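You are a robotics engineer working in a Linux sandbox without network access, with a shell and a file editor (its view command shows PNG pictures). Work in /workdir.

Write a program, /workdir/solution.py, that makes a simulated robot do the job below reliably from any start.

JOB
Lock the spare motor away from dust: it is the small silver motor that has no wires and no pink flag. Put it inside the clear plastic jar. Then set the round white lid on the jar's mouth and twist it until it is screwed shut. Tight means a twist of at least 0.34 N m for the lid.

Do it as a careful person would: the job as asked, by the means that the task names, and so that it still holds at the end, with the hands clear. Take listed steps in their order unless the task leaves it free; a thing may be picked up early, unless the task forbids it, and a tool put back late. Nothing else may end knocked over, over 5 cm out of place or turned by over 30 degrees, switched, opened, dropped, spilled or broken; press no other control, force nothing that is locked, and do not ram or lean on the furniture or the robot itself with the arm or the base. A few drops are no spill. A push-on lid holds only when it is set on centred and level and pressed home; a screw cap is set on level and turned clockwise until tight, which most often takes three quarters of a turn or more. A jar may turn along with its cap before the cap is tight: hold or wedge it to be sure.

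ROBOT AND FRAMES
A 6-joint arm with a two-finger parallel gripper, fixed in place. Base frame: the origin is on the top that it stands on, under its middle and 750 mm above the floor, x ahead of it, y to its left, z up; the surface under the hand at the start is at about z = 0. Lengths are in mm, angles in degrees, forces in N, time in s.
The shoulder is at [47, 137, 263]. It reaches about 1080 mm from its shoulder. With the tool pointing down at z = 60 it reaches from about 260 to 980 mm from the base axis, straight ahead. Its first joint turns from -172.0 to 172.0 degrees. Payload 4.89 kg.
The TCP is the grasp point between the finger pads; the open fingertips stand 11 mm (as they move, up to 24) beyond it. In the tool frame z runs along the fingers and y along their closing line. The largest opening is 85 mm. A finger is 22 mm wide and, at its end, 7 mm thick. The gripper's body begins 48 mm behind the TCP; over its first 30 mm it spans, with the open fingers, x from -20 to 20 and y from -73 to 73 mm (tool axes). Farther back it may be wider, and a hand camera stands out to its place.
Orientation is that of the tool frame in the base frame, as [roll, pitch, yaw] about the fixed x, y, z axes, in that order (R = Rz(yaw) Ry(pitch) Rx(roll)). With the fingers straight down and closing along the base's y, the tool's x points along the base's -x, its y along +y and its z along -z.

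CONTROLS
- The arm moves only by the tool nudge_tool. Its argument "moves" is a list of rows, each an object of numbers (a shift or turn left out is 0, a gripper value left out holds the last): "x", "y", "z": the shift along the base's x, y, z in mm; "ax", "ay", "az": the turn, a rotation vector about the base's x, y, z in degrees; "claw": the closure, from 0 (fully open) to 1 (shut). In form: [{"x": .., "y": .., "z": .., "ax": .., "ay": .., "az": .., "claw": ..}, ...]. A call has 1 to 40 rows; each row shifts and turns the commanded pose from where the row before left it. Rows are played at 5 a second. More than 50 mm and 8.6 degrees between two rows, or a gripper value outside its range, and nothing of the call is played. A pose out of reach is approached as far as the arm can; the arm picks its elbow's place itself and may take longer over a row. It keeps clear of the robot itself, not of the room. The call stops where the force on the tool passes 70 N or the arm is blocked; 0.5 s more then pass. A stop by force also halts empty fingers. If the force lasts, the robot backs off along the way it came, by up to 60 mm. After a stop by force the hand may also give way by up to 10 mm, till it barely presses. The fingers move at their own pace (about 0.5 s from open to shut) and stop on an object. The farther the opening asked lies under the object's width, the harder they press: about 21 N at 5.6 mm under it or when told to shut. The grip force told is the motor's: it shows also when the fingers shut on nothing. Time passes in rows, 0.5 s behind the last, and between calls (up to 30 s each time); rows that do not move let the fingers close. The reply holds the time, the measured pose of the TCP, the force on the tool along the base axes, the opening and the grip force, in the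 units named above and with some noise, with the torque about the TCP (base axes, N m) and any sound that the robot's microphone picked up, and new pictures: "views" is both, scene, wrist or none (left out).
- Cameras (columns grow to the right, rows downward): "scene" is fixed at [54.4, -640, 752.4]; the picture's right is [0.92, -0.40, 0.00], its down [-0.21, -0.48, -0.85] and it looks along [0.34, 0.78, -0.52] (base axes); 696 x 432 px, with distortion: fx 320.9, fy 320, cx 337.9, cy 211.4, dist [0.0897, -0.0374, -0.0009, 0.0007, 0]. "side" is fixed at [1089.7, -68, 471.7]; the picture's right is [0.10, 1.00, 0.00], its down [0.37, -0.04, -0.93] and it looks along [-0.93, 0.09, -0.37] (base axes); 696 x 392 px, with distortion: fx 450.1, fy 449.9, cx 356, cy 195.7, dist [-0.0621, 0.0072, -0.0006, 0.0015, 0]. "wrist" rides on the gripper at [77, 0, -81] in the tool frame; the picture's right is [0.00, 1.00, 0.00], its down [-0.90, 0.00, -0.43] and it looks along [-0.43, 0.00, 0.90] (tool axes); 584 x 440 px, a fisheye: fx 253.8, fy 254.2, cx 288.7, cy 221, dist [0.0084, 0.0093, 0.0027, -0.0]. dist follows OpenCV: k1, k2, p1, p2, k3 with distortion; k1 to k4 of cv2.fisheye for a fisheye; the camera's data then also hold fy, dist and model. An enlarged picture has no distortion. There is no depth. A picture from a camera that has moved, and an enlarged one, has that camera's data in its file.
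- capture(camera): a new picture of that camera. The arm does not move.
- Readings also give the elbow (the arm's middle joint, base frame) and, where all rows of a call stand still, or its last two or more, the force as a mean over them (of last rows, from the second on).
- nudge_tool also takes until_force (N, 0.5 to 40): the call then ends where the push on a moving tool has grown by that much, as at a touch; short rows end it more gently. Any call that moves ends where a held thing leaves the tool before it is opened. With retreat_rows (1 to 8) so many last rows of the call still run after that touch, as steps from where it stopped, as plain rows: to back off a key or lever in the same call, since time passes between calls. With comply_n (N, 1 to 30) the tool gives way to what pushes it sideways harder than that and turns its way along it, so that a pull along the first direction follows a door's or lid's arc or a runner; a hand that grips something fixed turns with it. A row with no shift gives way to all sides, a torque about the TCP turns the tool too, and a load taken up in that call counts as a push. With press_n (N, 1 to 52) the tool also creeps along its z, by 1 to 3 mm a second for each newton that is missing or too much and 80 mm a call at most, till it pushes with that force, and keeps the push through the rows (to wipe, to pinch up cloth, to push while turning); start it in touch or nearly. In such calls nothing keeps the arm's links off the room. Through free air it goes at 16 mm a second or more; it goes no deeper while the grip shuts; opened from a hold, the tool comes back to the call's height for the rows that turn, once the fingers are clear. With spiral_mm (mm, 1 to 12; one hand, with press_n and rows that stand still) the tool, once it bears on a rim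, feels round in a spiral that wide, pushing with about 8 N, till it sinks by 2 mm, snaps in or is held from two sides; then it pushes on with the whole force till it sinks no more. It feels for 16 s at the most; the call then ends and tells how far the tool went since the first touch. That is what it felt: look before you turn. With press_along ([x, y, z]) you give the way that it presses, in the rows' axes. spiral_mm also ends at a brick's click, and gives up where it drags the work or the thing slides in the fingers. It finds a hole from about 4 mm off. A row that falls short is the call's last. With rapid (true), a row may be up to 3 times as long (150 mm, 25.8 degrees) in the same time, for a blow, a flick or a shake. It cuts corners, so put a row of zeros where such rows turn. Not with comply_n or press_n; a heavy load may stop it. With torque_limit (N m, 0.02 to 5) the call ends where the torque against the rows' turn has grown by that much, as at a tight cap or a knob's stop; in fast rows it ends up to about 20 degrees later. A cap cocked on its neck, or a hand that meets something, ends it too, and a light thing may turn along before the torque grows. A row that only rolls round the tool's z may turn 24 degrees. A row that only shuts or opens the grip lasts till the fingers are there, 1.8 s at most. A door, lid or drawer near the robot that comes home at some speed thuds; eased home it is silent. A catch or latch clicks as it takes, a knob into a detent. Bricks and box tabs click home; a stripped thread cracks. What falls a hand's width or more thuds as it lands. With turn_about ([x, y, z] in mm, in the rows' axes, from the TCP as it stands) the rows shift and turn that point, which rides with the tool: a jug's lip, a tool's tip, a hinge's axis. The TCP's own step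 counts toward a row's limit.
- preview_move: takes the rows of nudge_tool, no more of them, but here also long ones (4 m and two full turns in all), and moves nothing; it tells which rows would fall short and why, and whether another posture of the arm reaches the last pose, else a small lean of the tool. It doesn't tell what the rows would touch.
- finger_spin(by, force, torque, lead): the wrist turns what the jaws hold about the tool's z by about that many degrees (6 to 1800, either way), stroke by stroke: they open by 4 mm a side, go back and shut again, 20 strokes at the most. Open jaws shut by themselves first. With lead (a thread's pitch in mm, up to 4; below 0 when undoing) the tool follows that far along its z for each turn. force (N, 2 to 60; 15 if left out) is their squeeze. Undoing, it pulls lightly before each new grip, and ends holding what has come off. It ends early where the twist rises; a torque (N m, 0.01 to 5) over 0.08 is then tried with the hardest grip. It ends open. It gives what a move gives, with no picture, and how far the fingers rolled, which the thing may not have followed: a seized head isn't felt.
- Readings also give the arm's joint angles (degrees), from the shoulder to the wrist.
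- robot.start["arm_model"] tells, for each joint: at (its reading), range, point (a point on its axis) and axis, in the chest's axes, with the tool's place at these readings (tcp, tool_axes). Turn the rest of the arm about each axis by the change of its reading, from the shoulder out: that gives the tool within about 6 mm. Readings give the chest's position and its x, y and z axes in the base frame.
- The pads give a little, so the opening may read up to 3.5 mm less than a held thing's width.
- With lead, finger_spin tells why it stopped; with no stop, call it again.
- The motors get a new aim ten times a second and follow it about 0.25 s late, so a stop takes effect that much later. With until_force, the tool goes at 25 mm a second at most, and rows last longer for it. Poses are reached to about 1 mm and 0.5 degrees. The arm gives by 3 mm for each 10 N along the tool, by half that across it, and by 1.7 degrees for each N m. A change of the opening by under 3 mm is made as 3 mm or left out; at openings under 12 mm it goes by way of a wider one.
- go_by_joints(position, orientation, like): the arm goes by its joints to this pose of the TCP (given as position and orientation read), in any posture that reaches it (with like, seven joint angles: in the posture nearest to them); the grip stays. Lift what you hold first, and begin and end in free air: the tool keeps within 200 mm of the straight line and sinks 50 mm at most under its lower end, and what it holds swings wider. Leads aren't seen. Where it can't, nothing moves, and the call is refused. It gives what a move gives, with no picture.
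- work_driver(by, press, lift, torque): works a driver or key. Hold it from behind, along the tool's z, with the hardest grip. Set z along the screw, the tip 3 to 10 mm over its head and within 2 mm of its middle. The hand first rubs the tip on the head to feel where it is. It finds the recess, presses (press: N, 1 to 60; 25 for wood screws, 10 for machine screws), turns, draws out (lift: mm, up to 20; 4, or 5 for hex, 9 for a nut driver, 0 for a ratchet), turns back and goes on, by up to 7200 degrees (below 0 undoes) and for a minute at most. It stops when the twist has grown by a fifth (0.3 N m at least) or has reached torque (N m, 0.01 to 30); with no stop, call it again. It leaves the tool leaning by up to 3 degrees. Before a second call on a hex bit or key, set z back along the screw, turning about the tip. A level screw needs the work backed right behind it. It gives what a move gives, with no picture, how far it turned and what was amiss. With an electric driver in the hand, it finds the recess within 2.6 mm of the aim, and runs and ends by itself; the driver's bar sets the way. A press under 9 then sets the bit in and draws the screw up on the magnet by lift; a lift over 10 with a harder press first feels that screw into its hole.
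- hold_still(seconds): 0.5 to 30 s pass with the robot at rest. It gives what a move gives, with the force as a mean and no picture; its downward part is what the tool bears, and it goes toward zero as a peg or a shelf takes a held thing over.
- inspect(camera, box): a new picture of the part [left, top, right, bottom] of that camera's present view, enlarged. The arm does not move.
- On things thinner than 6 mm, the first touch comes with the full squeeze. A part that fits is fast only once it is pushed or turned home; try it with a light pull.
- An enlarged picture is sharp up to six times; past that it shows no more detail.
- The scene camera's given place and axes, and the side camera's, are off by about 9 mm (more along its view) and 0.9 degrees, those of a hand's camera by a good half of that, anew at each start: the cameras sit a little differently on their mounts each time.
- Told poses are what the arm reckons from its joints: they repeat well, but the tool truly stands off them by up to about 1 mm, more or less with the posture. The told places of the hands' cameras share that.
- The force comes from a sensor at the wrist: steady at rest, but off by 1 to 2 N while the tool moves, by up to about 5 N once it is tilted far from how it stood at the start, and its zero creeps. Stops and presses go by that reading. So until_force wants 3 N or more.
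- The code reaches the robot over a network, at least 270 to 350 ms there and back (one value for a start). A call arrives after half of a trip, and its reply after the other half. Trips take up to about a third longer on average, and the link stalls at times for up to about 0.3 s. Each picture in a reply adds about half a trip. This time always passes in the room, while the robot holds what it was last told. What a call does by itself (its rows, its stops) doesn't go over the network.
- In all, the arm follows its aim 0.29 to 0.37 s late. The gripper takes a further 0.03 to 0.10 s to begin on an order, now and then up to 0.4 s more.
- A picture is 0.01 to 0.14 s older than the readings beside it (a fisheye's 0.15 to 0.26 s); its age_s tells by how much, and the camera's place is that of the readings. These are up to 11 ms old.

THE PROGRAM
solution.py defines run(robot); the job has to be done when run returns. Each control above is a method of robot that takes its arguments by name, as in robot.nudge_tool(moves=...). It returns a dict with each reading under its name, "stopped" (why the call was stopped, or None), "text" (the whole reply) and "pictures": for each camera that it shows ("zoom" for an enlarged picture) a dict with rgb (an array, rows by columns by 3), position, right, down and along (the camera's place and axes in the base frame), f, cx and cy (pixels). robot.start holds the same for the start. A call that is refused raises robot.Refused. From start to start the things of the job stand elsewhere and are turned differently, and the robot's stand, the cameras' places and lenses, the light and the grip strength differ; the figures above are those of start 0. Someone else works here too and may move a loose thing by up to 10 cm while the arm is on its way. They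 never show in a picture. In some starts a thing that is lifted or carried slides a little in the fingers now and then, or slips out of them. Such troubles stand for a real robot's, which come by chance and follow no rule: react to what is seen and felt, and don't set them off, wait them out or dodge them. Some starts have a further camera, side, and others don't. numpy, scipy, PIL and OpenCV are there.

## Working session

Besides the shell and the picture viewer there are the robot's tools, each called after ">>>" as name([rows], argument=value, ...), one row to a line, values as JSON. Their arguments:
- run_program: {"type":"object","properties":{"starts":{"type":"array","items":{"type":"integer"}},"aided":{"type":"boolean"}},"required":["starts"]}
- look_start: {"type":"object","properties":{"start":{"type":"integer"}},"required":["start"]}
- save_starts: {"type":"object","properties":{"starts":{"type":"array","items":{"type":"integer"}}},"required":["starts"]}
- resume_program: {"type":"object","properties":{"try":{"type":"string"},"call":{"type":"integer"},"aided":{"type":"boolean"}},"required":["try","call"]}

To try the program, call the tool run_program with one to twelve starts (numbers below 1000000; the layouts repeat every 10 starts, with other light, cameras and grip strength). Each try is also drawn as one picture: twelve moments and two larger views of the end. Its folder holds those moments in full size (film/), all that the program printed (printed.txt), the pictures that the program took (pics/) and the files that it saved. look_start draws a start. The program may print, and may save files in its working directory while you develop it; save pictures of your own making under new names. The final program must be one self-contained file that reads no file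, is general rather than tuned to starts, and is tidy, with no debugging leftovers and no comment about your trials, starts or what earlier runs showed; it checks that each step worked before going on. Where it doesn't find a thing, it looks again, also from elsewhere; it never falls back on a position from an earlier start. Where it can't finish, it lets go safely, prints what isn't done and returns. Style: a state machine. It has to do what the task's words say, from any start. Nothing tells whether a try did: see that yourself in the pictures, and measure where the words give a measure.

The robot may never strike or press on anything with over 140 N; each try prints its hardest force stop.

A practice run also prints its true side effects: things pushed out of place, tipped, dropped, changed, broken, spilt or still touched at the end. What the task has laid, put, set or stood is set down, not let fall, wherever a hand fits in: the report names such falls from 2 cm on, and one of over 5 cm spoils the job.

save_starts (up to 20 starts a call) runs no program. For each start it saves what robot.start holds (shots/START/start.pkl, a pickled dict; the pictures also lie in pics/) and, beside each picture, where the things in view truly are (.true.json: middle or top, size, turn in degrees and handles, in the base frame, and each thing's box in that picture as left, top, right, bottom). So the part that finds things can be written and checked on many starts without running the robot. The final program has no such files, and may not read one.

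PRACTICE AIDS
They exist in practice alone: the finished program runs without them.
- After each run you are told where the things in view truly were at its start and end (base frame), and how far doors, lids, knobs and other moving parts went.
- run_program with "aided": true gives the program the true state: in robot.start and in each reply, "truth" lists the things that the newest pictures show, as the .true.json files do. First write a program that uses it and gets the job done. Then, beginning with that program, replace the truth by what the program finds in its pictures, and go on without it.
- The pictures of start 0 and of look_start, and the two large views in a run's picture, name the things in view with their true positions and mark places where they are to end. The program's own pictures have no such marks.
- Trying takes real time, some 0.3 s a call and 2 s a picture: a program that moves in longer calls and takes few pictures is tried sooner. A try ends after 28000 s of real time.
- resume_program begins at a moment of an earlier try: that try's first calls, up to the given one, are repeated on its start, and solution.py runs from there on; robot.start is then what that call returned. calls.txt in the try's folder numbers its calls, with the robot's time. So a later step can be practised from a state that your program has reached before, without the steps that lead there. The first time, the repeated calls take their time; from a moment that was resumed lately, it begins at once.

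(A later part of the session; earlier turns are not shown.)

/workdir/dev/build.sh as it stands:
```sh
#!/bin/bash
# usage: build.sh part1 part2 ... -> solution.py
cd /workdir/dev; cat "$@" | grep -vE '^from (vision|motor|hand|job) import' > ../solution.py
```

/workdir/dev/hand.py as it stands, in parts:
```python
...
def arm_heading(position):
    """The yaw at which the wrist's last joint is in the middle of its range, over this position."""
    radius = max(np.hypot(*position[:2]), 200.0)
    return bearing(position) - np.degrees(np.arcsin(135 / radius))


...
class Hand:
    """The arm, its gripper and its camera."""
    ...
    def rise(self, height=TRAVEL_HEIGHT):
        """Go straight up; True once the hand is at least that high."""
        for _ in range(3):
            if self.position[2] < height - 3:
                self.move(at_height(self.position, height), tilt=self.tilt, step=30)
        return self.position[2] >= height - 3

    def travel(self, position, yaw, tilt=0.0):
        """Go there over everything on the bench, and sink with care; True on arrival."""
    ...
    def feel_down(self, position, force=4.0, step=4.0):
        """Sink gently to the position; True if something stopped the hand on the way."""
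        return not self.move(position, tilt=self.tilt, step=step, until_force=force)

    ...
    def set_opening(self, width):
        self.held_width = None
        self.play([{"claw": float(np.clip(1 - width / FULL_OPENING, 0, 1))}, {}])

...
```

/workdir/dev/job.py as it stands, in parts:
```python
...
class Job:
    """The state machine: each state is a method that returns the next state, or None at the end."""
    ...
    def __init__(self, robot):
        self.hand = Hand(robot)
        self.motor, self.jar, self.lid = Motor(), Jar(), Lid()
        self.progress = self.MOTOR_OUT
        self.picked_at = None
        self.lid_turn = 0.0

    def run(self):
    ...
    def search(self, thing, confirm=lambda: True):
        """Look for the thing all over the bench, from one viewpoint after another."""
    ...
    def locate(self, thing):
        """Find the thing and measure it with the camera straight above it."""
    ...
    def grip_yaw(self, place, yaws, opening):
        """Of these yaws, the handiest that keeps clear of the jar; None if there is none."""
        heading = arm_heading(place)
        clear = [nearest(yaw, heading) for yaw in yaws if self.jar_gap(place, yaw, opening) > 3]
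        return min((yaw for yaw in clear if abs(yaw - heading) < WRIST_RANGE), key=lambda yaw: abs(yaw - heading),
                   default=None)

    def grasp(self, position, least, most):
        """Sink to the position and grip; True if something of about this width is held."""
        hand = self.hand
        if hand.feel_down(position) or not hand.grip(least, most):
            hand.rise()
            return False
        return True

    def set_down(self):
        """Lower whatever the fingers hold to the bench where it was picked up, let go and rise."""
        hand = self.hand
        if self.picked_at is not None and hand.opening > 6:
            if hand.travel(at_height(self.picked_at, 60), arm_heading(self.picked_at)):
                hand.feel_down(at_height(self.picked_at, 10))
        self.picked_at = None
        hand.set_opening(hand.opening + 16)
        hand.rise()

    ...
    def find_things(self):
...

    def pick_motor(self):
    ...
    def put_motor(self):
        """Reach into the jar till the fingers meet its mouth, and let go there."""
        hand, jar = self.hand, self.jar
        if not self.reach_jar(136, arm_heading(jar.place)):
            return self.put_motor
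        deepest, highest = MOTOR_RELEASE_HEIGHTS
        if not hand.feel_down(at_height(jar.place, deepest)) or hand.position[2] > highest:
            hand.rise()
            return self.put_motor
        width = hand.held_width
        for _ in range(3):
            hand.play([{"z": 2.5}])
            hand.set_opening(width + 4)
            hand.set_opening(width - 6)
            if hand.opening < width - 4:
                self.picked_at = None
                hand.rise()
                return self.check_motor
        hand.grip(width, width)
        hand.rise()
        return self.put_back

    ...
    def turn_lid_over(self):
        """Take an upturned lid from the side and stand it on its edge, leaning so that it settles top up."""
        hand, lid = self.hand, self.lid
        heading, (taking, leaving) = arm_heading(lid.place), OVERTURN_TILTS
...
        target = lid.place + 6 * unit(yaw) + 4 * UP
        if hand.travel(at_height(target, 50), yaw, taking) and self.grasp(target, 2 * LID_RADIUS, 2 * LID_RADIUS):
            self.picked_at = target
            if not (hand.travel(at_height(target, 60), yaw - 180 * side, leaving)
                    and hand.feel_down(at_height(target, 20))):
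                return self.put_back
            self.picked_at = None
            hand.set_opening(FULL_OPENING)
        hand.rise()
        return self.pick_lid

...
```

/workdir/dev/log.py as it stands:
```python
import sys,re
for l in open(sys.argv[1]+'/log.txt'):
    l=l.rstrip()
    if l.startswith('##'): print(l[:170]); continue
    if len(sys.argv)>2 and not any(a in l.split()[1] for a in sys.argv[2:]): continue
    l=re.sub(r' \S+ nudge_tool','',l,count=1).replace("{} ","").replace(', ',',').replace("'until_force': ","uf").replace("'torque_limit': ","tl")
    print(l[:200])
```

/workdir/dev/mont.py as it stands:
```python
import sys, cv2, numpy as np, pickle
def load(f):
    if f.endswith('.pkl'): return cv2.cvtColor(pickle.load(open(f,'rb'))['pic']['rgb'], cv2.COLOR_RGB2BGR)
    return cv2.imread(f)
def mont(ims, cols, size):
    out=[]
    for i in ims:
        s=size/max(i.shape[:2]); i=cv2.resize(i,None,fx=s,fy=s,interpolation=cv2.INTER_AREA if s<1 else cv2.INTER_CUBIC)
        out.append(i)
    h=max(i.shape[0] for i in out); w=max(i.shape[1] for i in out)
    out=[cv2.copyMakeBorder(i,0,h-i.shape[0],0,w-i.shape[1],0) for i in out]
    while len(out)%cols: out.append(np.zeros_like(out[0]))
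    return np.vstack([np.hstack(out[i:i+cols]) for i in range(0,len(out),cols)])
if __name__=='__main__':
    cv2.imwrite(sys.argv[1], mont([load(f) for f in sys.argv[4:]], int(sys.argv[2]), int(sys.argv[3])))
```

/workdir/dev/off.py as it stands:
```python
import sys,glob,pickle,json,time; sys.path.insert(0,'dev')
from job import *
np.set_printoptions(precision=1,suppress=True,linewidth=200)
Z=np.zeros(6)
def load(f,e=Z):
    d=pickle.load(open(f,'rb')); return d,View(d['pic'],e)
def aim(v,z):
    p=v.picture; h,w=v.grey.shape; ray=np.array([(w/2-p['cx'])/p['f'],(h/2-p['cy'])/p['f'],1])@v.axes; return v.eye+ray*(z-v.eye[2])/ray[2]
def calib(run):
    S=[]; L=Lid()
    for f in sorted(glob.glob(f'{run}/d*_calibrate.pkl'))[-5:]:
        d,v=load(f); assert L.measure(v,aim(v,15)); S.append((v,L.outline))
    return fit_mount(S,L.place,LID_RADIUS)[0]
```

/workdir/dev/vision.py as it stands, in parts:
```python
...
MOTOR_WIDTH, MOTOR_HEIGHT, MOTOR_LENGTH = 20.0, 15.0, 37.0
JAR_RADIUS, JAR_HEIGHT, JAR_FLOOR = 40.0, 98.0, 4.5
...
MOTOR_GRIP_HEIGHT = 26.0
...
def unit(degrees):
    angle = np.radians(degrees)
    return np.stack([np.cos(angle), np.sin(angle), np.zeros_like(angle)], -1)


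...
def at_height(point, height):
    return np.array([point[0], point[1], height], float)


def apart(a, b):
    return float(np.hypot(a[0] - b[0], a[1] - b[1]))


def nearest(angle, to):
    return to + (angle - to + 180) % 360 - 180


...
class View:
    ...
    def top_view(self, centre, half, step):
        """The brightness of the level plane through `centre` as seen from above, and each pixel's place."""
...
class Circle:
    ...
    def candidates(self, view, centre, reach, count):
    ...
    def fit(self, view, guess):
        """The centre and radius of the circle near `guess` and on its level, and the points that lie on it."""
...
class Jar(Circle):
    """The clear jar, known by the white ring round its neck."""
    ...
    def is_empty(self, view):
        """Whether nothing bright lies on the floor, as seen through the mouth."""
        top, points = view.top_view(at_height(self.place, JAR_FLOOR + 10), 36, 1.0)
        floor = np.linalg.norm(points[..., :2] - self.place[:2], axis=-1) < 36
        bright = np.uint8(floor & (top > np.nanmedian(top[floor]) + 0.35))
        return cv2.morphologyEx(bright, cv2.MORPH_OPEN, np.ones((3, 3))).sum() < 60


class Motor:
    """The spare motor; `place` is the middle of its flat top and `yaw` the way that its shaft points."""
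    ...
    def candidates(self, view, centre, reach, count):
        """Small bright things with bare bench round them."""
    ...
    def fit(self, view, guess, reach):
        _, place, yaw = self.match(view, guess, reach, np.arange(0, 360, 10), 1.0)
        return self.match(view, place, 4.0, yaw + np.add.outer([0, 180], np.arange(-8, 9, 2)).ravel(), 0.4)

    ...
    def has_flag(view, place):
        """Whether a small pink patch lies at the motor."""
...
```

```bash
cd /workdir; F=""; for s in 54 59 57 53; do F="$F $(ls runs/036_start$s/d*_find_things.pkl | tail -1)"; done; for s in 54 59 57 55; do F="$F $(ls runs/036_start$s/d*_check_motor.pkl | tail -1)"; done; python dev/mont.py /tmp/m.png 4 300 $F
```

```text
(no output)
```

View /tmp/m.png

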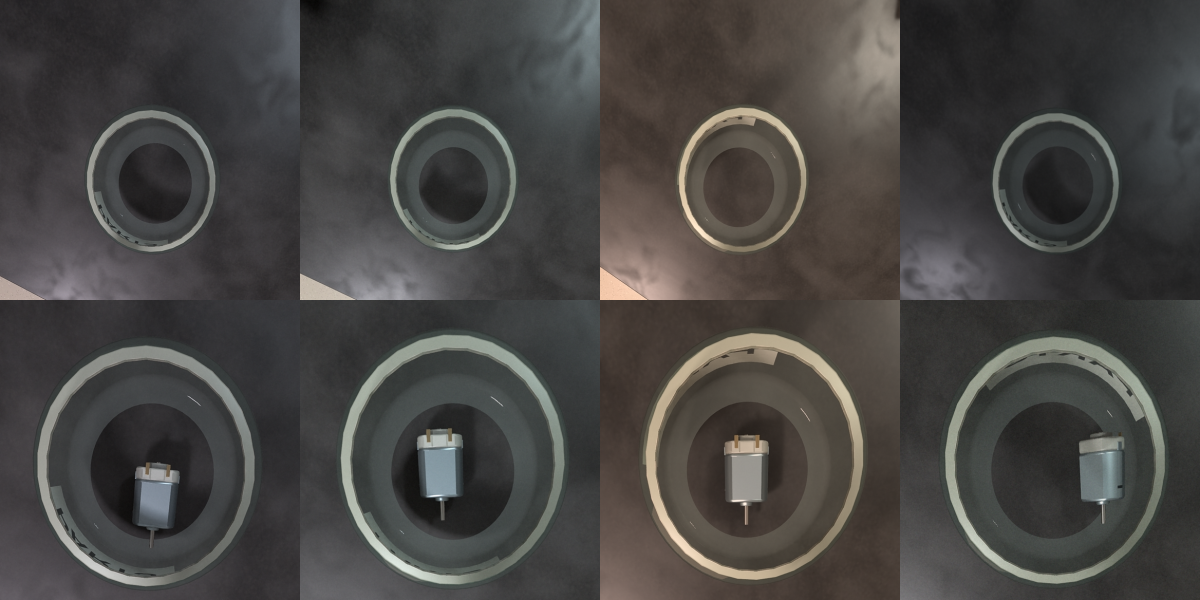

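```bash
cd /workdir; cat > dev/t14.py <<'EOF'
import sys; sys.path.insert(0,'dev')
from off import *
def area(J,view,th,pc):
    top, points = view.top_view(at_height(J.place, JAR_FLOOR + 10), 36, 1.0)
    floor = np.linalg.norm(points[..., :2] - J.place[:2], axis=-1) < 36
    bright = np.uint8(floor & (top > np.nanpercentile(top[floor],pc) + th))
    return int(cv2.morphologyEx(bright, cv2.MORPH_OPEN, np.ones((3, 3))).sum())
R={True:[],False:[]}
for run in sorted(glob.glob('runs/0*_start*')):
    if run[5:8] not in '022 023 028 029 030 031 036 038 039 040'.split(): continue
    try: e=calib(run)
    except Exception: continue
    for f in sorted(glob.glob(run+'/d*_check_motor.pkl')+glob.glob(run+'/d*_find_things.pkl')):
        d,v=load(f,e)
        if not d['args'].get('box') or abs(d['last']['position'][2]-150)>3 or 'parts jar' not in d['truth']: continue
        J=Jar(); J.place=at_height(d['truth']['parts jar']['centre'],83.4)
        if apart(v.eye,J.place)>12: continue
        inside=apart(d['truth']['spare motor']['centre'],J.place)<36
        R[inside].append([area(J,v,t,75) for t in (0.1,0.15,0.2,0.25,0.3,0.4,0.5)])
print('empty',len(R[False]),np.max(R[False],0)); print('full',len(R[True]),np.min(R[True],0),np.median(R[True],0))
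EOF
python dev/t14.py
```

```text
empty 30 [166   0   0   0   0   0   0]
full 64 [381 356 326 314 295 261 146] [410.  396.  384.  370.  355.  323.  285.5]
```

```bash
cd /workdir; python - <<'EOF'
def sub(f,a,b):
    s=open(f).read(); assert s.count(a)==1,(f,a,s.count(a)); open(f,'w').write(s.replace(a,b))
sub('dev/vision.py','''np.nanmedian(top[floor]) + 0.35))''','''np.nanpercentile(top[floor], 75) + 0.28))''')
sub('dev/vision.py','''.sum() < 60
''','''.sum() < 100
''')
EOF
cat > dev/t15.py <<'EOF'
import sys; sys.path.insert(0,'dev')
from off import *
for run in sorted(glob.glob(f'runs/{sys.argv[1]}_*')):
    e=calib(run); out=[]
    for f in sorted(glob.glob(run+'/d*_find_things.pkl')+glob.glob(run+'/d*_pick_motor.pkl')):
        d,v=load(f,e)
        if not d['args'].get('box'): out.append('|'); continue
        T=d['truth']; M=Motor()
        for n in ('spare motor','far small motor','near small motor'):
            if n in T and apart(aim(v,15),T[n]['centre'])<20:
                s,p,y=M.fit(v,at_height(T[n]['centre'],15),20)
                out.append(f"{n[:4]} z{d['last']['position'][2]:.0f} {s:.2f} {'F' if M.has_flag(v,p) else '-'} e{apart(p,T[n]['centre']):.1f}"); break
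        else: out.append('.')
    print(run[5:],' '.join(out))
EOF
python dev/t15.py 036
```

```text
036_start50 | spar z380 0.83 - e0.4 | . . spar z150 0.86 - e0.7
036_start51 | spar z380 0.84 - e0.0 | . . spar z150 0.88 - e0.4
036_start52 | spar z381 0.82 - e1.1 | . . spar z150 0.87 - e0.4
036_start53 | spar z381 0.87 - e0.7 | . . spar z150 0.87 - e0.0
036_start54 | . spar z380 0.84 - e1.7 | . . spar z150 0.88 - e1.5 . | spar z149 0.83 - e2.0 spar z150 0.87 - e2.0
036_start55 | spar z380 0.84 - e1.2 | . . spar z150 0.87 - e1.2 . | spar z150 0.83 - e1.6 spar z150 0.87 - e1.2
036_start56 | spar z380 0.88 - e1.3 | . . spar z150 0.87 - e1.0 . | . spar z150 0.77 - e1.0 spar z150 0.88 - e0.8
036_start57 | spar z380 0.89 - e1.7 | . . spar z150 0.88 - e1.3
036_start58 | spar z380 0.82 - e1.5 | . . spar z150 0.87 - e0.7
036_start59 | spar z380 0.81 - e0.7 | . . spar z150 0.86 - e1.0 . | spar z151 0.85 - e0.4 spar z150 0.87 - e0.6
```

```bash
cd /workdir; cat > dev/t16.py <<'EOF'
import sys; sys.path.insert(0,'dev')
from off import *
for run in sorted(glob.glob('runs/023_*')+glob.glob('runs/036_*')+glob.glob('runs/022_*')):
    e=calib(run); out=[]
    T=pickle.load(open(sorted(glob.glob(run+'/d*_find_things.pkl'))[-1],'rb'))['truth']
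    for f in sorted(glob.glob(run+'/d*_find_things.pkl'))[:1]:
        d,v=load(f,e); M=Motor()
        C=M.candidates(v,np.array([470,-50,380.]),400,6)
        for n in ('spare motor','far small motor','near small motor'):
            if n in T:
                c=at_height(T[n]['centre'],15)
                rank=[i for i,g in enumerate(C) if apart(g,c)<15]
                s,p,y=M.fit(v,c,10)
                out.append(f"{n[:4]} {rank} {s:.2f} {'F' if M.has_flag(v,p) else '-'}")
    print(run[5:],' | '.join(out))
EOF
python dev/t16.py
```

```text
022_start4 spar [0] 0.84 - | far  [1] 0.59 F | near [2] 0.57 F
022_start6 spar [1] 0.84 - | far  [2] 0.64 F | near [3] 0.64 F
022_start7 spar [0] 0.84 - | far  [1] 0.57 F
022_start8 spar [0] 0.81 - | far  [1] 0.56 F | near [2] 0.57 F
023_start20 spar [0] 0.83 - | far  [1] 0.58 F | near [2] 0.55 F
023_start21 spar [0] 0.82 - | far  [1] 0.56 F | near [2] 0.55 F
023_start22 spar [0] 0.81 - | far  [2] 0.57 F | near [3] 0.60 F
023_start23 spar [0] 0.85 - | far  [1] 0.53 F | near [2] 0.59 F
023_start24 spar [0] 0.84 - | far  [1] 0.57 F | near [2] 0.56 F
023_start25 spar [0] 0.85 - | far  [1] 0.54 F | near [2] 0.56 F
023_start26 spar [0] 0.83 - | far  [2] 0.67 F | near [3] 0.63 F
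023_start27 spar [0] 0.86 - | far  [1] 0.54 F | near [2] 0.56 F
023_start28 spar [1] 0.79 - | far  [2] 0.59 F | near [3] 0.59 F
023_start29 spar [0] 0.80 - | far  [2] 0.58 F | near [3] 0.56 F
023_start36 spar [1] 0.84 - | far  [2] 0.63 F | near [3] 0.61 F
023_start46 spar [1] 0.84 - | far  [3] 0.65 F | near [4] 0.65 F
036_start50 spar [0] 0.84 - | far  [1] 0.60 F | near [3] 0.57 F
036_start51 spar [0] 0.81 - | far  [1] 0.53 F | near [2] 0.57 F
036_start52 spar [0] 0.83 - | far  [1] 0.60 F | near [2] 0.61 F
036_start53 spar [0] 0.86 - | far  [2] 0.52 F | near [3] 0.56 F
036_start54 spar [1] 0.83 - | far  [2] 0.54 F | near [3] 0.56 F
036_start55 spar [0] 0.84 - | far  [1] 0.58 F | near [2] 0.56 F
036_start56 spar [0] 0.86 - | far  [2] 0.63 F | near [3] 0.63 F
036_start57 spar [0] 0.85 - | far  [2] 0.54 - | near [1] 0.57 F
036_start58 spar [0] 0.80 - | far  [1] 0.57 F | near [2] 0.58 F
036_start59 spar [0] 0.83 - | far  [1] 0.60 F | near [2] 0.54 F
```

```bash
cd /workdir; python dev/log.py runs/037_start57 turn_lid | grep -E "uf4|^[0-9]+ 2 .*w 6" | cut -c1-135; python - <<'EOF'
def sub(f,a,b):
    s=open(f).read(); assert s.count(a)==1,(f,a,s.count(a)); open(f,'w').write(s.replace(a,b))
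sub('dev/job.py','''            if hand.travel(at_height(self.picked_at, 60), arm_heading(self.picked_at)):
                hand.feel_down(at_height(self.picked_at, 10))
''','''            hand.travel(at_height(self.picked_at, 60), arm_heading(self.picked_at))
            hand.feel_down(at_height(hand.position, 10))
''')
EOF
cat > dev/lengthwise.py <<'EOF'


def pick_motor(self):
    hand, motor = self.hand, self.motor
    if not self.locate(motor):
        return self.check_motor
    target = at_height(motor.place + 4 * unit(motor.yaw), MOTOR_GRIP_HEIGHT)
    yaw = self.grip_yaw(target, (motor.yaw + 90, motor.yaw - 90), 55)
    hand.set_opening(55)
    if not (hand.travel(at_height(target, 65), yaw) and self.grasp(target, MOTOR_HEIGHT, MOTOR_LENGTH)):
        return self.pick_motor
    self.picked_at = hand.position
    hand.rise()
    return self.put_motor


Job.pick_motor = pick_motor
EOF
dev/build.sh vision.py hand.py job.py lengthwise.py spy.py
```

```text
74 8 {uf4.0} t 110.0 p [488.5,-176.5,18.9] o [179.6,-64.6,-174.9] F [-1.3,-0.9,-1.6] Tz -0.13 w 85.1 0.0 j6 -14.1
75 2 t 111.6 p [488.8,-176.5,19.3] o [179.5,-64.7,-174.7] F [-1.8,-0.8,2.4] Tz -0.11 w 67.2 43.3 j6 -14.1
80 10 {uf4.0} t 128.3 p [488.6,-177.7,33.8] o [-179.9,54.1,4.6] F [-1.2,-0.9,-1.3] Tz -0.09 w 67.2 43.1 j6 160.5 stopped in row 9: the 
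122 8 {uf4.0} t 194.6 p [534.2,-238.3,18.7] o [-179.8,-64.7,-178.0] F [-1.9,-0.2,-1.3] Tz -0.06 w 84.8 0.2 j6 -14.4
123 2 t 196.1 p [533.9,-238.2,19.0] o [179.3,-64.9,-177.1] F [-1.9,-0.3,-1.1] Tz -0.05 w 67.5 43.6 j6 -14.7
128 10 {uf4.0} t 212.8 p [534.0,-238.7,33.9] o [179.9,54.0,2.2] F [-1.7,-0.4,-0.6] Tz -0.06 w 67.2 42.8 j6 159.7 stopped in row 9: the 
177 8 {uf4.0} t 286.8 p [401.6,-84.4,18.7] o [179.9,-65.1,-171.2] F [-1.2,-1.3,-1.6] Tz -0.17 w 84.8 0.0 j6 -12.5
178 2 t 288.4 p [401.8,-84.5,19.0] o [179.8,-65.1,-171.1] F [-1.5,-1.1,-1.3] Tz -0.13 w 68.8 43.3 j6 -12.6
183 11 {uf4.0} t 305.2 p [402.0,-84.7,38.6] o [179.8,54.0,8.0] F [-1.3,-1.0,-0.5] Tz -0.15 w 68.8 43.2 j6 162.4 stopped in row 8: the f
233 8 {uf4.0} t 381.9 p [259.6,-272.9,18.9] o [179.8,-64.8,73.6] F [-0.8,0.7,0.6] Tz -0.11 w 84.8 0.0 j6 7.3
234 2 t 384.0 p [259.7,-273.3,19.1] o [179.7,-64.8,73.6] F [-1.4,1.4,1.1] Tz -0.21 w 68.0 43.5 j6 7.3
239 11 {uf4.0} t 401.0 p [260.2,-273.0,34.4] o [-179.6,54.0,-106.7] F [-0.2,1.1,2.4] Tz -0.06 w 68.0 43.5 j6 -169.3 stopped in row 9: t
```

>>> run_program(starts=[67], aided=true)

```text
start 67: the program ran to its end; ended at 214 s after 129 calls; force stops 0; side effects: none; picture: runs/038_start67/film.png
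truly, at the start (base frame, mm): spare motor middle [375.0, -50.0, 8.0], turned -137.0 degrees; parts jar middle [364.0, -214.0, 49.0], turned -103.0 degrees; lid middle [650.0, -210.0, 8.0], turned 0.0 degrees
truly, at the end (base frame, mm): spare motor middle [378.0, -53.0, 8.0], turned 151.0 degrees; parts jar middle [364.0, -214.0, 49.0], turned -103.0 degrees; spare motor shaft middle [369.0, -70.0, 8.0], turned to -1.2 degrees (shut 0.0, open 360.0); left pad outer key middle [554.0, -16.0, 25.0], slid to -0.0 (shut 0.0, open 2.0); left pad reverse key middle [569.0, -29.0, 25.0], slid to -0.0 (shut 0.0, open 2.0); bottle cap middle [341.0, 130.0, 10.0], turned 30.0 degrees; left pad forward key middle [567.0, -2.0, 25.0], slid to -0.0 (shut 0.0, open 2.0); left pad inner key middle [582.0, -15.0, 25.0], slid to -0.0 (shut 0.0, open 2.0); bottle cap middle [287.0, 130.0, 10.0], turned 0.0 degrees; parts tray middle [315.0, 150.0, 11.0], turned -4.0 degrees; remote control lid middle [600.0, -20.0, 20.0], turned to -0.0 degrees (shut 0.0, open 125.0); bottle cap middle [341.0, 171.0, 10.0], turned 90.0 degrees; lithium cell middle [603.0, -40.0, 9.0], turned 6.0 degrees; remote control middle [601.0, -18.0, 10.0], turned 6.0 degrees; bottle cap middle [287.0, 171.0, 10.0], turned 60.0 degrees; tape roll middle [480.0, 158.0, 5.0], turned 0.0 degrees
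truly, parts that move: left pad outer key slides from 0 (shut) to 2 (open) mm: -0 at the start, -0 to -0 on the way, -0 at the end; left pad reverse key slides from 0 (shut) to 2 (open) mm: -0 at the start, -0 to -0 on the way, -0 at the end; left pad forward key slides from 0 (shut) to 2 (open) mm: -0 at the start, -0 to -0 on the way, -0 at the end; left pad inner key slides from 0 (shut) to 2 (open) mm: -0 at the start, -0 to -0 on the way, -0 at the end; remote control lid turns from 0 (shut) to 125 (open) degrees: -0 at the start, -0 to -0 on the way, -0 at the end; right pad inner key slides from 0 (shut) to 2 (open) mm: -0 at the start, -0 to -0 on the way, -0 at the end; right pad reverse key slides from 0 (shut) to 2 (open) mm: -0 at the start, -0 to -0 on the way, -0 at the end; right pad forward key slides from 0 (shut) to 2 (open) mm: -0 at the start, -0 to -0 on the way, -0 at the end
not done: the motor is not in the jar, the lid is not on the jar, the lid is not screwed tight
```

```bash
cd /workdir; python dev/sum.py 038 | cut -c1-600; python dev/log.py runs/038_start67 put_motor | grep -v "^##" | cut -c1-150
```

```text
038_start67 cal finthi picmot putmot putmot putmot putmot putbac chemot picmot putmot putmot putmot putmot putmot putmot givup [not done: the motor is not in the jar, the lid is not on the jar, the lid is not screwed tight] | 
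42 12 t 73.9 p [363.7,-213.9,150.0] o [-179.8,0.0,130.9] F [0.3,0.3,-0.1] Tz 0.01 w 37.2 37.1 j6 -7.1
43 3 {uf8} t 75.6 p [363.3,-213.5,135.6] o [-179.8,0.0,131.0] F [0.5,-0.5,0.7] Tz 0.03 w 37.2 36.5 j6 -7.2
44 1 t 76.8 p [363.3,-213.6,135.8] o [-179.8,0.0,131.0] F [0.0,0.0,0.3] Tz 0.02 w 37.2 36.6 j6 -7.2
45 put_motor TRUTH {'spare motor': ([367.0,-211.0,115.0],131.0,5)}
46 16 {uf4.0} t 79.4 p [363.8,-213.8,118.9] o [179.7,-0.3,131.0] F [0.3,-0.6,-0.6] Tz 0.02 w 37.2 37.2 j6 -7.5 stopped in row 6: the force on the tool
47 3 t 81.1 p [363.3,-213.3,151.0] o [-179.8,-0.1,131.0] F [0.2,-0.3,-0.2] Tz 0.0 w 37.2 36.7 j6 -7.2
48 2 t 82.5 p [363.3,-213.5,149.8] o [-179.8,-0.1,131.0] F [0.0,-0.4,-0.2] Tz 0.01 w 37.2 36.7 j6 -7.2
49 3 {uf8} t 84.1 p [363.7,-213.5,135.8] o [179.5,0.1,131.0] F [0.0,0.2,0.3] Tz 0.02 w 37.2 36.1 j6 -7.6
50 1 t 85.2 p [364.1,-213.7,135.9] o [179.5,0.1,131.0] F [-0.2,-0.1,0.6] Tz 0.02 w 37.2 36.5 j6 -7.6
51 put_motor TRUTH {'parts jar': ([363.0,-214.0,49.0],-103.0,0)}
52 16 {uf4.0} t 87.9 p [363.3,-213.5,119.4] o [179.5,0.1,131.0] F [0.5,-0.4,0.9] Tz 0.01 w 37.2 36.6 j6 -7.7 stopped in row 6: the force on the tool c
53 3 t 89.5 p [362.9,-213.3,150.3] o [-179.8,-0.1,131.0] F [0.0,-0.3,-0.2] Tz 0.01 w 37.2 36.8 j6 -7.2
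54 2 t 90.8 p [363.0,-213.4,150.2] o [-179.8,-0.1,131.0] F [0.1,-0.6,-0.6] Tz 0.0 w 37.2 36.6 j6 -7.2
55 3 {uf8} t 92.5 p [363.3,-213.7,135.9] o [179.9,0.3,130.5] F [0.4,0.1,0.4] Tz 0.02 w 37.2 36.5 j6 -6.9
56 1 t 93.7 p [363.2,-213.8,135.9] o [179.9,0.3,130.5] F [0.3,0.1,0.5] Tz 0.03 w 37.2 36.6 j6 -6.9
57 put_motor TRUTH {'spare motor': ([366.0,-211.0,115.0],131.0,6)}
58 16 {uf4.0} t 96.4 p [363.1,-213.8,119.6] o [180.0,0.3,130.5] F [0.3,-0.7,1.3] Tz 0.02 w 37.2 36.6 j6 -6.9 stopped in row 6: the force on the tool c
59 3 t 98.2 p [362.8,-213.4,150.3] o [179.9,0.3,130.5] F [0.2,-0.3,-0.7] Tz 0.0 w 37.2 37.0 j6 -6.9
60 2 t 99.5 p [362.8,-213.4,150.1] o [-179.8,-0.2,131.0] F [0.4,-0.1,-0.7] Tz 0.0 w 37.2 36.4 j6 -7.2
61 3 {uf8} t 101.1 p [363.4,-212.5,135.6] o [-179.8,-0.2,131.0] F [0.6,-0.7,0.5] Tz 0.02 w 32.9 23.6 j6 -7.1
87 5 t 150.3 p [362.9,-213.5,150.0] o [179.9,0.1,130.9] F [0.5,0.3,-0.3] Tz 0.0 w 37.2 36.4 j6 -7.3
88 3 {uf8} t 151.9 p [362.9,-213.0,136.2] o [179.9,0.1,130.9] F [0.3,0.1,0.3] Tz 0.02 w 37.2 36.7 j6 -7.3
89 1 t 153.1 p [362.9,-213.1,136.3] o [179.9,0.1,130.9] F [0.5,-0.1,0.4] Tz 0.02 w 37.2 37.1 j6 -7.3
90 put_motor TRUTH {'spare motor': ([367.0,-211.0,119.0],131.0,0)}
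91 17 {uf4.0} t 155.8 p [363.4,-212.9,120.3] o [179.9,0.1,130.9] F [-0.3,-0.3,1.3] Tz 0.02 w 37.2 37.0 j6 -7.2 stopped in row 6: the force on the tool
92 2 t 157.2 p [363.3,-212.6,149.9] o [179.9,0.1,130.9] F [-0.2,-0.1,-0.6] Tz 0.01 w 37.2 36.6 j6 -7.2
93 2 t 158.6 p [362.3,-213.2,149.8] o [179.9,0.1,130.9] F [0.6,0.2,-0.3] Tz 0.01 w 37.2 37.0 j6 -7.5
94 3 {uf8} t 160.2 p [361.9,-213.1,136.1] o [179.9,0.1,130.9] F [0.5,-0.4,0.7] Tz 0.01 w 37.2 36.9 j6 -7.5
95 1 t 161.3 p [362.0,-213.2,136.1] o [179.9,0.1,130.9] F [0.2,-0.1,0.4] Tz 0.02 w 37.2 36.8 j6 -7.5
96 put_motor TRUTH {'spare motor': ([366.0,-211.0,119.0],131.0,0)}
97 17 {uf4.0} t 164.1 p [363.1,-213.3,119.3] o [179.9,0.1,130.9] F [0.3,-0.4,0.8] Tz 0.02 w 37.2 36.7 j6 -7.4 stopped in row 7: the force on the tool 
98 3 t 165.7 p [362.7,-212.9,150.5] o [-179.5,-0.2,130.9] F [0.7,-0.3,-0.4] Tz 0.0 w 37.2 36.5 j6 -6.9
99 2 t 167.1 p [363.5,-213.4,150.3] o [179.8,0.1,130.9] F [-0.1,0.0,-0.3] Tz 0.0 w 37.2 36.6 j6 -7.3
100 3 {uf8} t 168.7 p [362.8,-212.8,135.5] o [179.9,0.0,130.9] F [0.2,-0.1,0.5] Tz 0.02 w 37.2 37.0 j6 -7.4
101 1 t 169.9 p [362.8,-212.9,135.5] o [179.9,0.0,130.9] F [0.2,-0.1,0.1] Tz 0.01 w 37.2 36.9 j6 -7.4
102 put_motor TRUTH {'spare motor': ([367.0,-211.0,119.0],131.0,0)}
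103 16 {uf4.0} t 172.5 p [363.1,-212.7,120.2] o [179.8,0.0,130.9] F [-0.4,-0.3,1.3] Tz 0.02 w 37.2 36.5 j6 -7.3 stopped in row 6: the force on the too
104 2 t 173.8 p [363.1,-212.9,149.8] o [-179.7,0.3,130.9] F [0.4,0.0,-0.4] Tz 0.0 w 37.2 37.1 j6 -7.0
105 2 t 175.2 p [363.0,-213.0,149.6] o [179.8,0.0,130.9] F [0.2,0.3,-0.4] Tz 0.01 w 37.2 36.9 j6 -7.3
106 3 {uf8} t 176.8 p [362.5,-212.8,136.8] o [179.8,0.0,130.9] F [0.2,-0.1,0.2] Tz 0.03 w 37.2 36.4 j6 -7.4
107 1 t 178.0 p [362.5,-212.8,136.8] o [179.8,0.0,130.9] F [0.2,-0.1,0.4] Tz 0.03 w 37.2 36.3 j6 -7.4
108 put_motor TRUTH {'parts jar': ([364.0,-214.0,49.0],-103.0,0)}
109 17 {uf4.0} t 180.7 p [363.1,-213.2,119.1] o [179.8,0.0,130.9] F [0.5,-0.2,1.2] Tz 0.02 w 37.2 37.0 j6 -7.4 stopped in row 7: the force on the tool
110 3 t 182.3 p [362.6,-212.5,150.2] o [-179.5,-0.2,130.9] F [0.3,0.3,-0.2] Tz 0.0 w 37.2 37.2 j6 -6.9
111 2 t 183.6 p [363.3,-214.0,150.1] o [179.8,0.0,130.9] F [0.2,-0.1,0.2] Tz 0.02 w 37.2 37.2 j6 -7.4
112 3 {uf8} t 185.2 p [362.5,-212.6,136.4] o [179.8,0.0,130.9] F [0.3,0.0,0.3] Tz 0.03 w 37.2 36.9 j6 -7.4
113 1 t 186.4 p [362.5,-212.7,136.5] o [179.8,0.0,130.9] F [0.3,-0.4,0.6] Tz 0.02 w 37.2 37.1 j6 -7.4
114 put_motor TRUTH {'spare motor': ([367.0,-211.0,118.0],131.0,0)}
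115 17 {uf4.0} t 189.1 p [362.0,-213.0,119.7] o [-179.7,0.2,130.9] F [0.6,-0.1,1.4] Tz 0.02 w 37.2 36.8 j6 -7.2 stopped in row 7: the force on the too
116 3 t 190.7 p [362.1,-212.9,149.4] o [179.8,-0.1,130.9] F [0.1,0.1,-0.5] Tz 0.0 w 37.2 36.7 j6 -7.5
117 2 t 192.1 p [363.0,-213.1,150.6] o [-179.7,0.2,130.9] F [-0.1,0.4,-0.2] Tz 0.0 w 37.2 36.8 j6 -7.0
118 3 {uf8} t 193.7 p [363.0,-213.1,135.4] o [179.6,0.3,130.9] F [0.2,0.1,0.5] Tz 0.02 w 37.2 37.0 j6 -7.6
119 1 t 194.8 p [363.0,-213.1,135.4] o [179.6,0.3,130.9] F [0.1,-0.1,0.3] Tz 0.02 w 37.2 36.6 j6 -7.5
120 put_motor TRUTH {'spare motor': ([367.0,-211.0,117.0],131.0,0)}
121 16 {uf4.0} t 197.4 p [363.3,-212.7,120.3] o [179.5,0.2,130.9] F [0.0,0.6,1.0] Tz 0.02 w 37.2 36.9 j6 -7.4 stopped in row 6: the force on the tool 
122 2 t 198.8 p [363.0,-212.3,150.0] o [-179.8,0.0,130.9] F [0.5,0.0,-0.4] Tz 0.01 w 37.2 36.5 j6 -7.0
```

```bash
cd /workdir; python - <<'EOF'
def sub(f,a,b):
    s=open(f).read(); assert s.count(a)==1,(f,a,s.count(a)); open(f,'w').write(s.replace(a,b))
J='dev/job.py'
sub(J,'''        self.picked_at = hand.position
        hand.rise()
        return self.put_motor
''','''        fits_mouth = hand.held_width < MOTOR_WIDTH + 4
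        self.picked_at = motor.place if fits_mouth else self.clear_place
        hand.rise()
        return self.put_motor if fits_mouth else self.put_back
''')
sub(J,'''        if not hand.feel_down(at_height(jar.place, deepest)) or hand.position[2] > highest:
            hand.rise()
            return self.put_motor
''','''        touched = hand.feel_down(at_height(jar.place, deepest))
        if not touched or hand.position[2] > highest:
            hand.rise()
            return self.put_back if touched else self.put_motor
''')
sub(J,'''        return self.pick_motor if self.search(self.motor) and self.locate(self.jar) else self.find_things
''','''        if not (self.search(self.motor) and self.locate(self.jar)):
            return self.find_things
        self.clear_place = self.motor.place
        return self.pick_motor
''')
sub(J,'''        self.picked_at = None
        self.lid_turn = 0.0
''','''        self.picked_at = self.clear_place = None
        self.lid_turn = 0.0
''')
sub(J,'''        side = max(1, -1, key=lambda side: apart(lid.place + 120 * unit(heading + 40 * side), self.jar.place))
        yaw = heading + 40 * side
''','''        yaw = max(heading + 40, heading - 55, key=lambda yaw: apart(lid.place + 120 * unit(yaw), self.jar.place))
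''')
sub(J,'''yaw - 180 * side, leaving)''','''nearest(yaw + 180, heading), leaving)''')
EOF
cat > dev/lengthwise.py <<'EOF'


_grip_yaw = Job.grip_yaw
_first = [True]


def grip_yaw(self, place, yaws, opening):
    if _first[0] and opening < 50:
        _first[0] = False
        return _grip_yaw(self, place, [y + 90 for y in yaws], opening)
    return _grip_yaw(self, place, yaws, opening)


_open = Hand.set_opening
Hand.set_opening = lambda self, w: _open(self, 55 if w == 36 else w)
Job.grip_yaw = grip_yaw
EOF
dev/build.sh vision.py hand.py job.py lengthwise.py spy.py
```

```text
(no output)
```

>>> run_program(starts=[67], aided=true)

```text
start 67: the program ran to its end; ended at 259 s after 141 calls; force stops 0; side effects: none; picture: runs/039_start67/film.png
truly, at the start (base frame, mm): spare motor middle [375.0, -50.0, 8.0], turned -137.0 degrees; parts jar middle [364.0, -214.0, 49.0], turned -103.0 degrees; lid middle [650.0, -210.0, 8.0], turned 0.0 degrees
truly, at the end (base frame, mm): spare motor middle [405.0, -266.0, 12.0], turned -156.0 degrees; parts jar middle [405.0, -270.0, 49.0], turned -121.0 degrees; lid middle [405.0, -270.0, 94.0], turned 121.0 degrees; left pad reverse key middle [569.0, -29.0, 25.0], slid to -0.0 (shut 0.0, open 2.0); left pad outer key middle [554.0, -16.0, 25.0], slid to -0.0 (shut 0.0, open 2.0); lithium cell middle [603.0, -40.0, 9.0], turned 6.0 degrees; left pad inner key middle [582.0, -15.0, 25.0], slid to -0.0 (shut 0.0, open 2.0); remote control lid middle [600.0, -20.0, 20.0], turned to -0.0 degrees (shut 0.0, open 125.0); left pad forward key middle [567.0, -2.0, 25.0], slid to -0.0 (shut 0.0, open 2.0); remote control middle [601.0, -18.0, 10.0], turned 6.0 degrees; right pad reverse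 key middle [635.0, -22.0, 25.0], slid to -0.0 (shut 0.0, open 2.0); right pad inner key middle [622.0, -9.0, 25.0], slid to -0.0 (shut 0.0, open 2.0); right pad outer key middle [647.0, -7.0, 25.0], slid to -0.0 (shut 0.0, open 2.0); right pad forward key middle [633.0, 6.0, 25.0], slid to -0.0 (shut 0.0, open 2.0)
truly, parts that move: left pad outer key slides from 0 (shut) to 2 (open) mm: -0 at the start, -0 to -0 on the way, -0 at the end; left pad reverse key slides from 0 (shut) to 2 (open) mm: -0 at the start, -0 to -0 on the way, -0 at the end; left pad forward key slides from 0 (shut) to 2 (open) mm: -0 at the start, -0 to -0 on the way, -0 at the end; left pad inner key slides from 0 (shut) to 2 (open) mm: -0 at the start, -0 to -0 on the way, -0 at the end; remote control lid turns from 0 (shut) to 125 (open) degrees: -0 at the start, -0 to -0 on the way, -0 at the end; right pad inner key slides from 0 (shut) to 2 (open) mm: -0 at the start, -0 to -0 on the way, -0 at the end; right pad reverse key slides from 0 (shut) to 2 (open) mm: -0 at the start, -0 to -0 on the way, -0 at the end; right pad forward key slides from 0 (shut) to 2 (open) mm: -0 at the start, -0 to -0 on the way, -0 at the end
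done
```

```bash
cd /workdir; python dev/sum.py 039 | cut -c1-600
```

```text
039_start67 cal finthi picmot putbac chemot picmot putmot chemot piclid setlid [held [ 0.4 1.1 -4.9] 0.4] [lid touch True [-0.3 -0.3 0. ]] rundow [turned 247 False] tig [tighten touch [0.1 1. 0.2]] [proof True 0.4] chelid [done] | run:0/0 tig:247/0 che:266/-16
```

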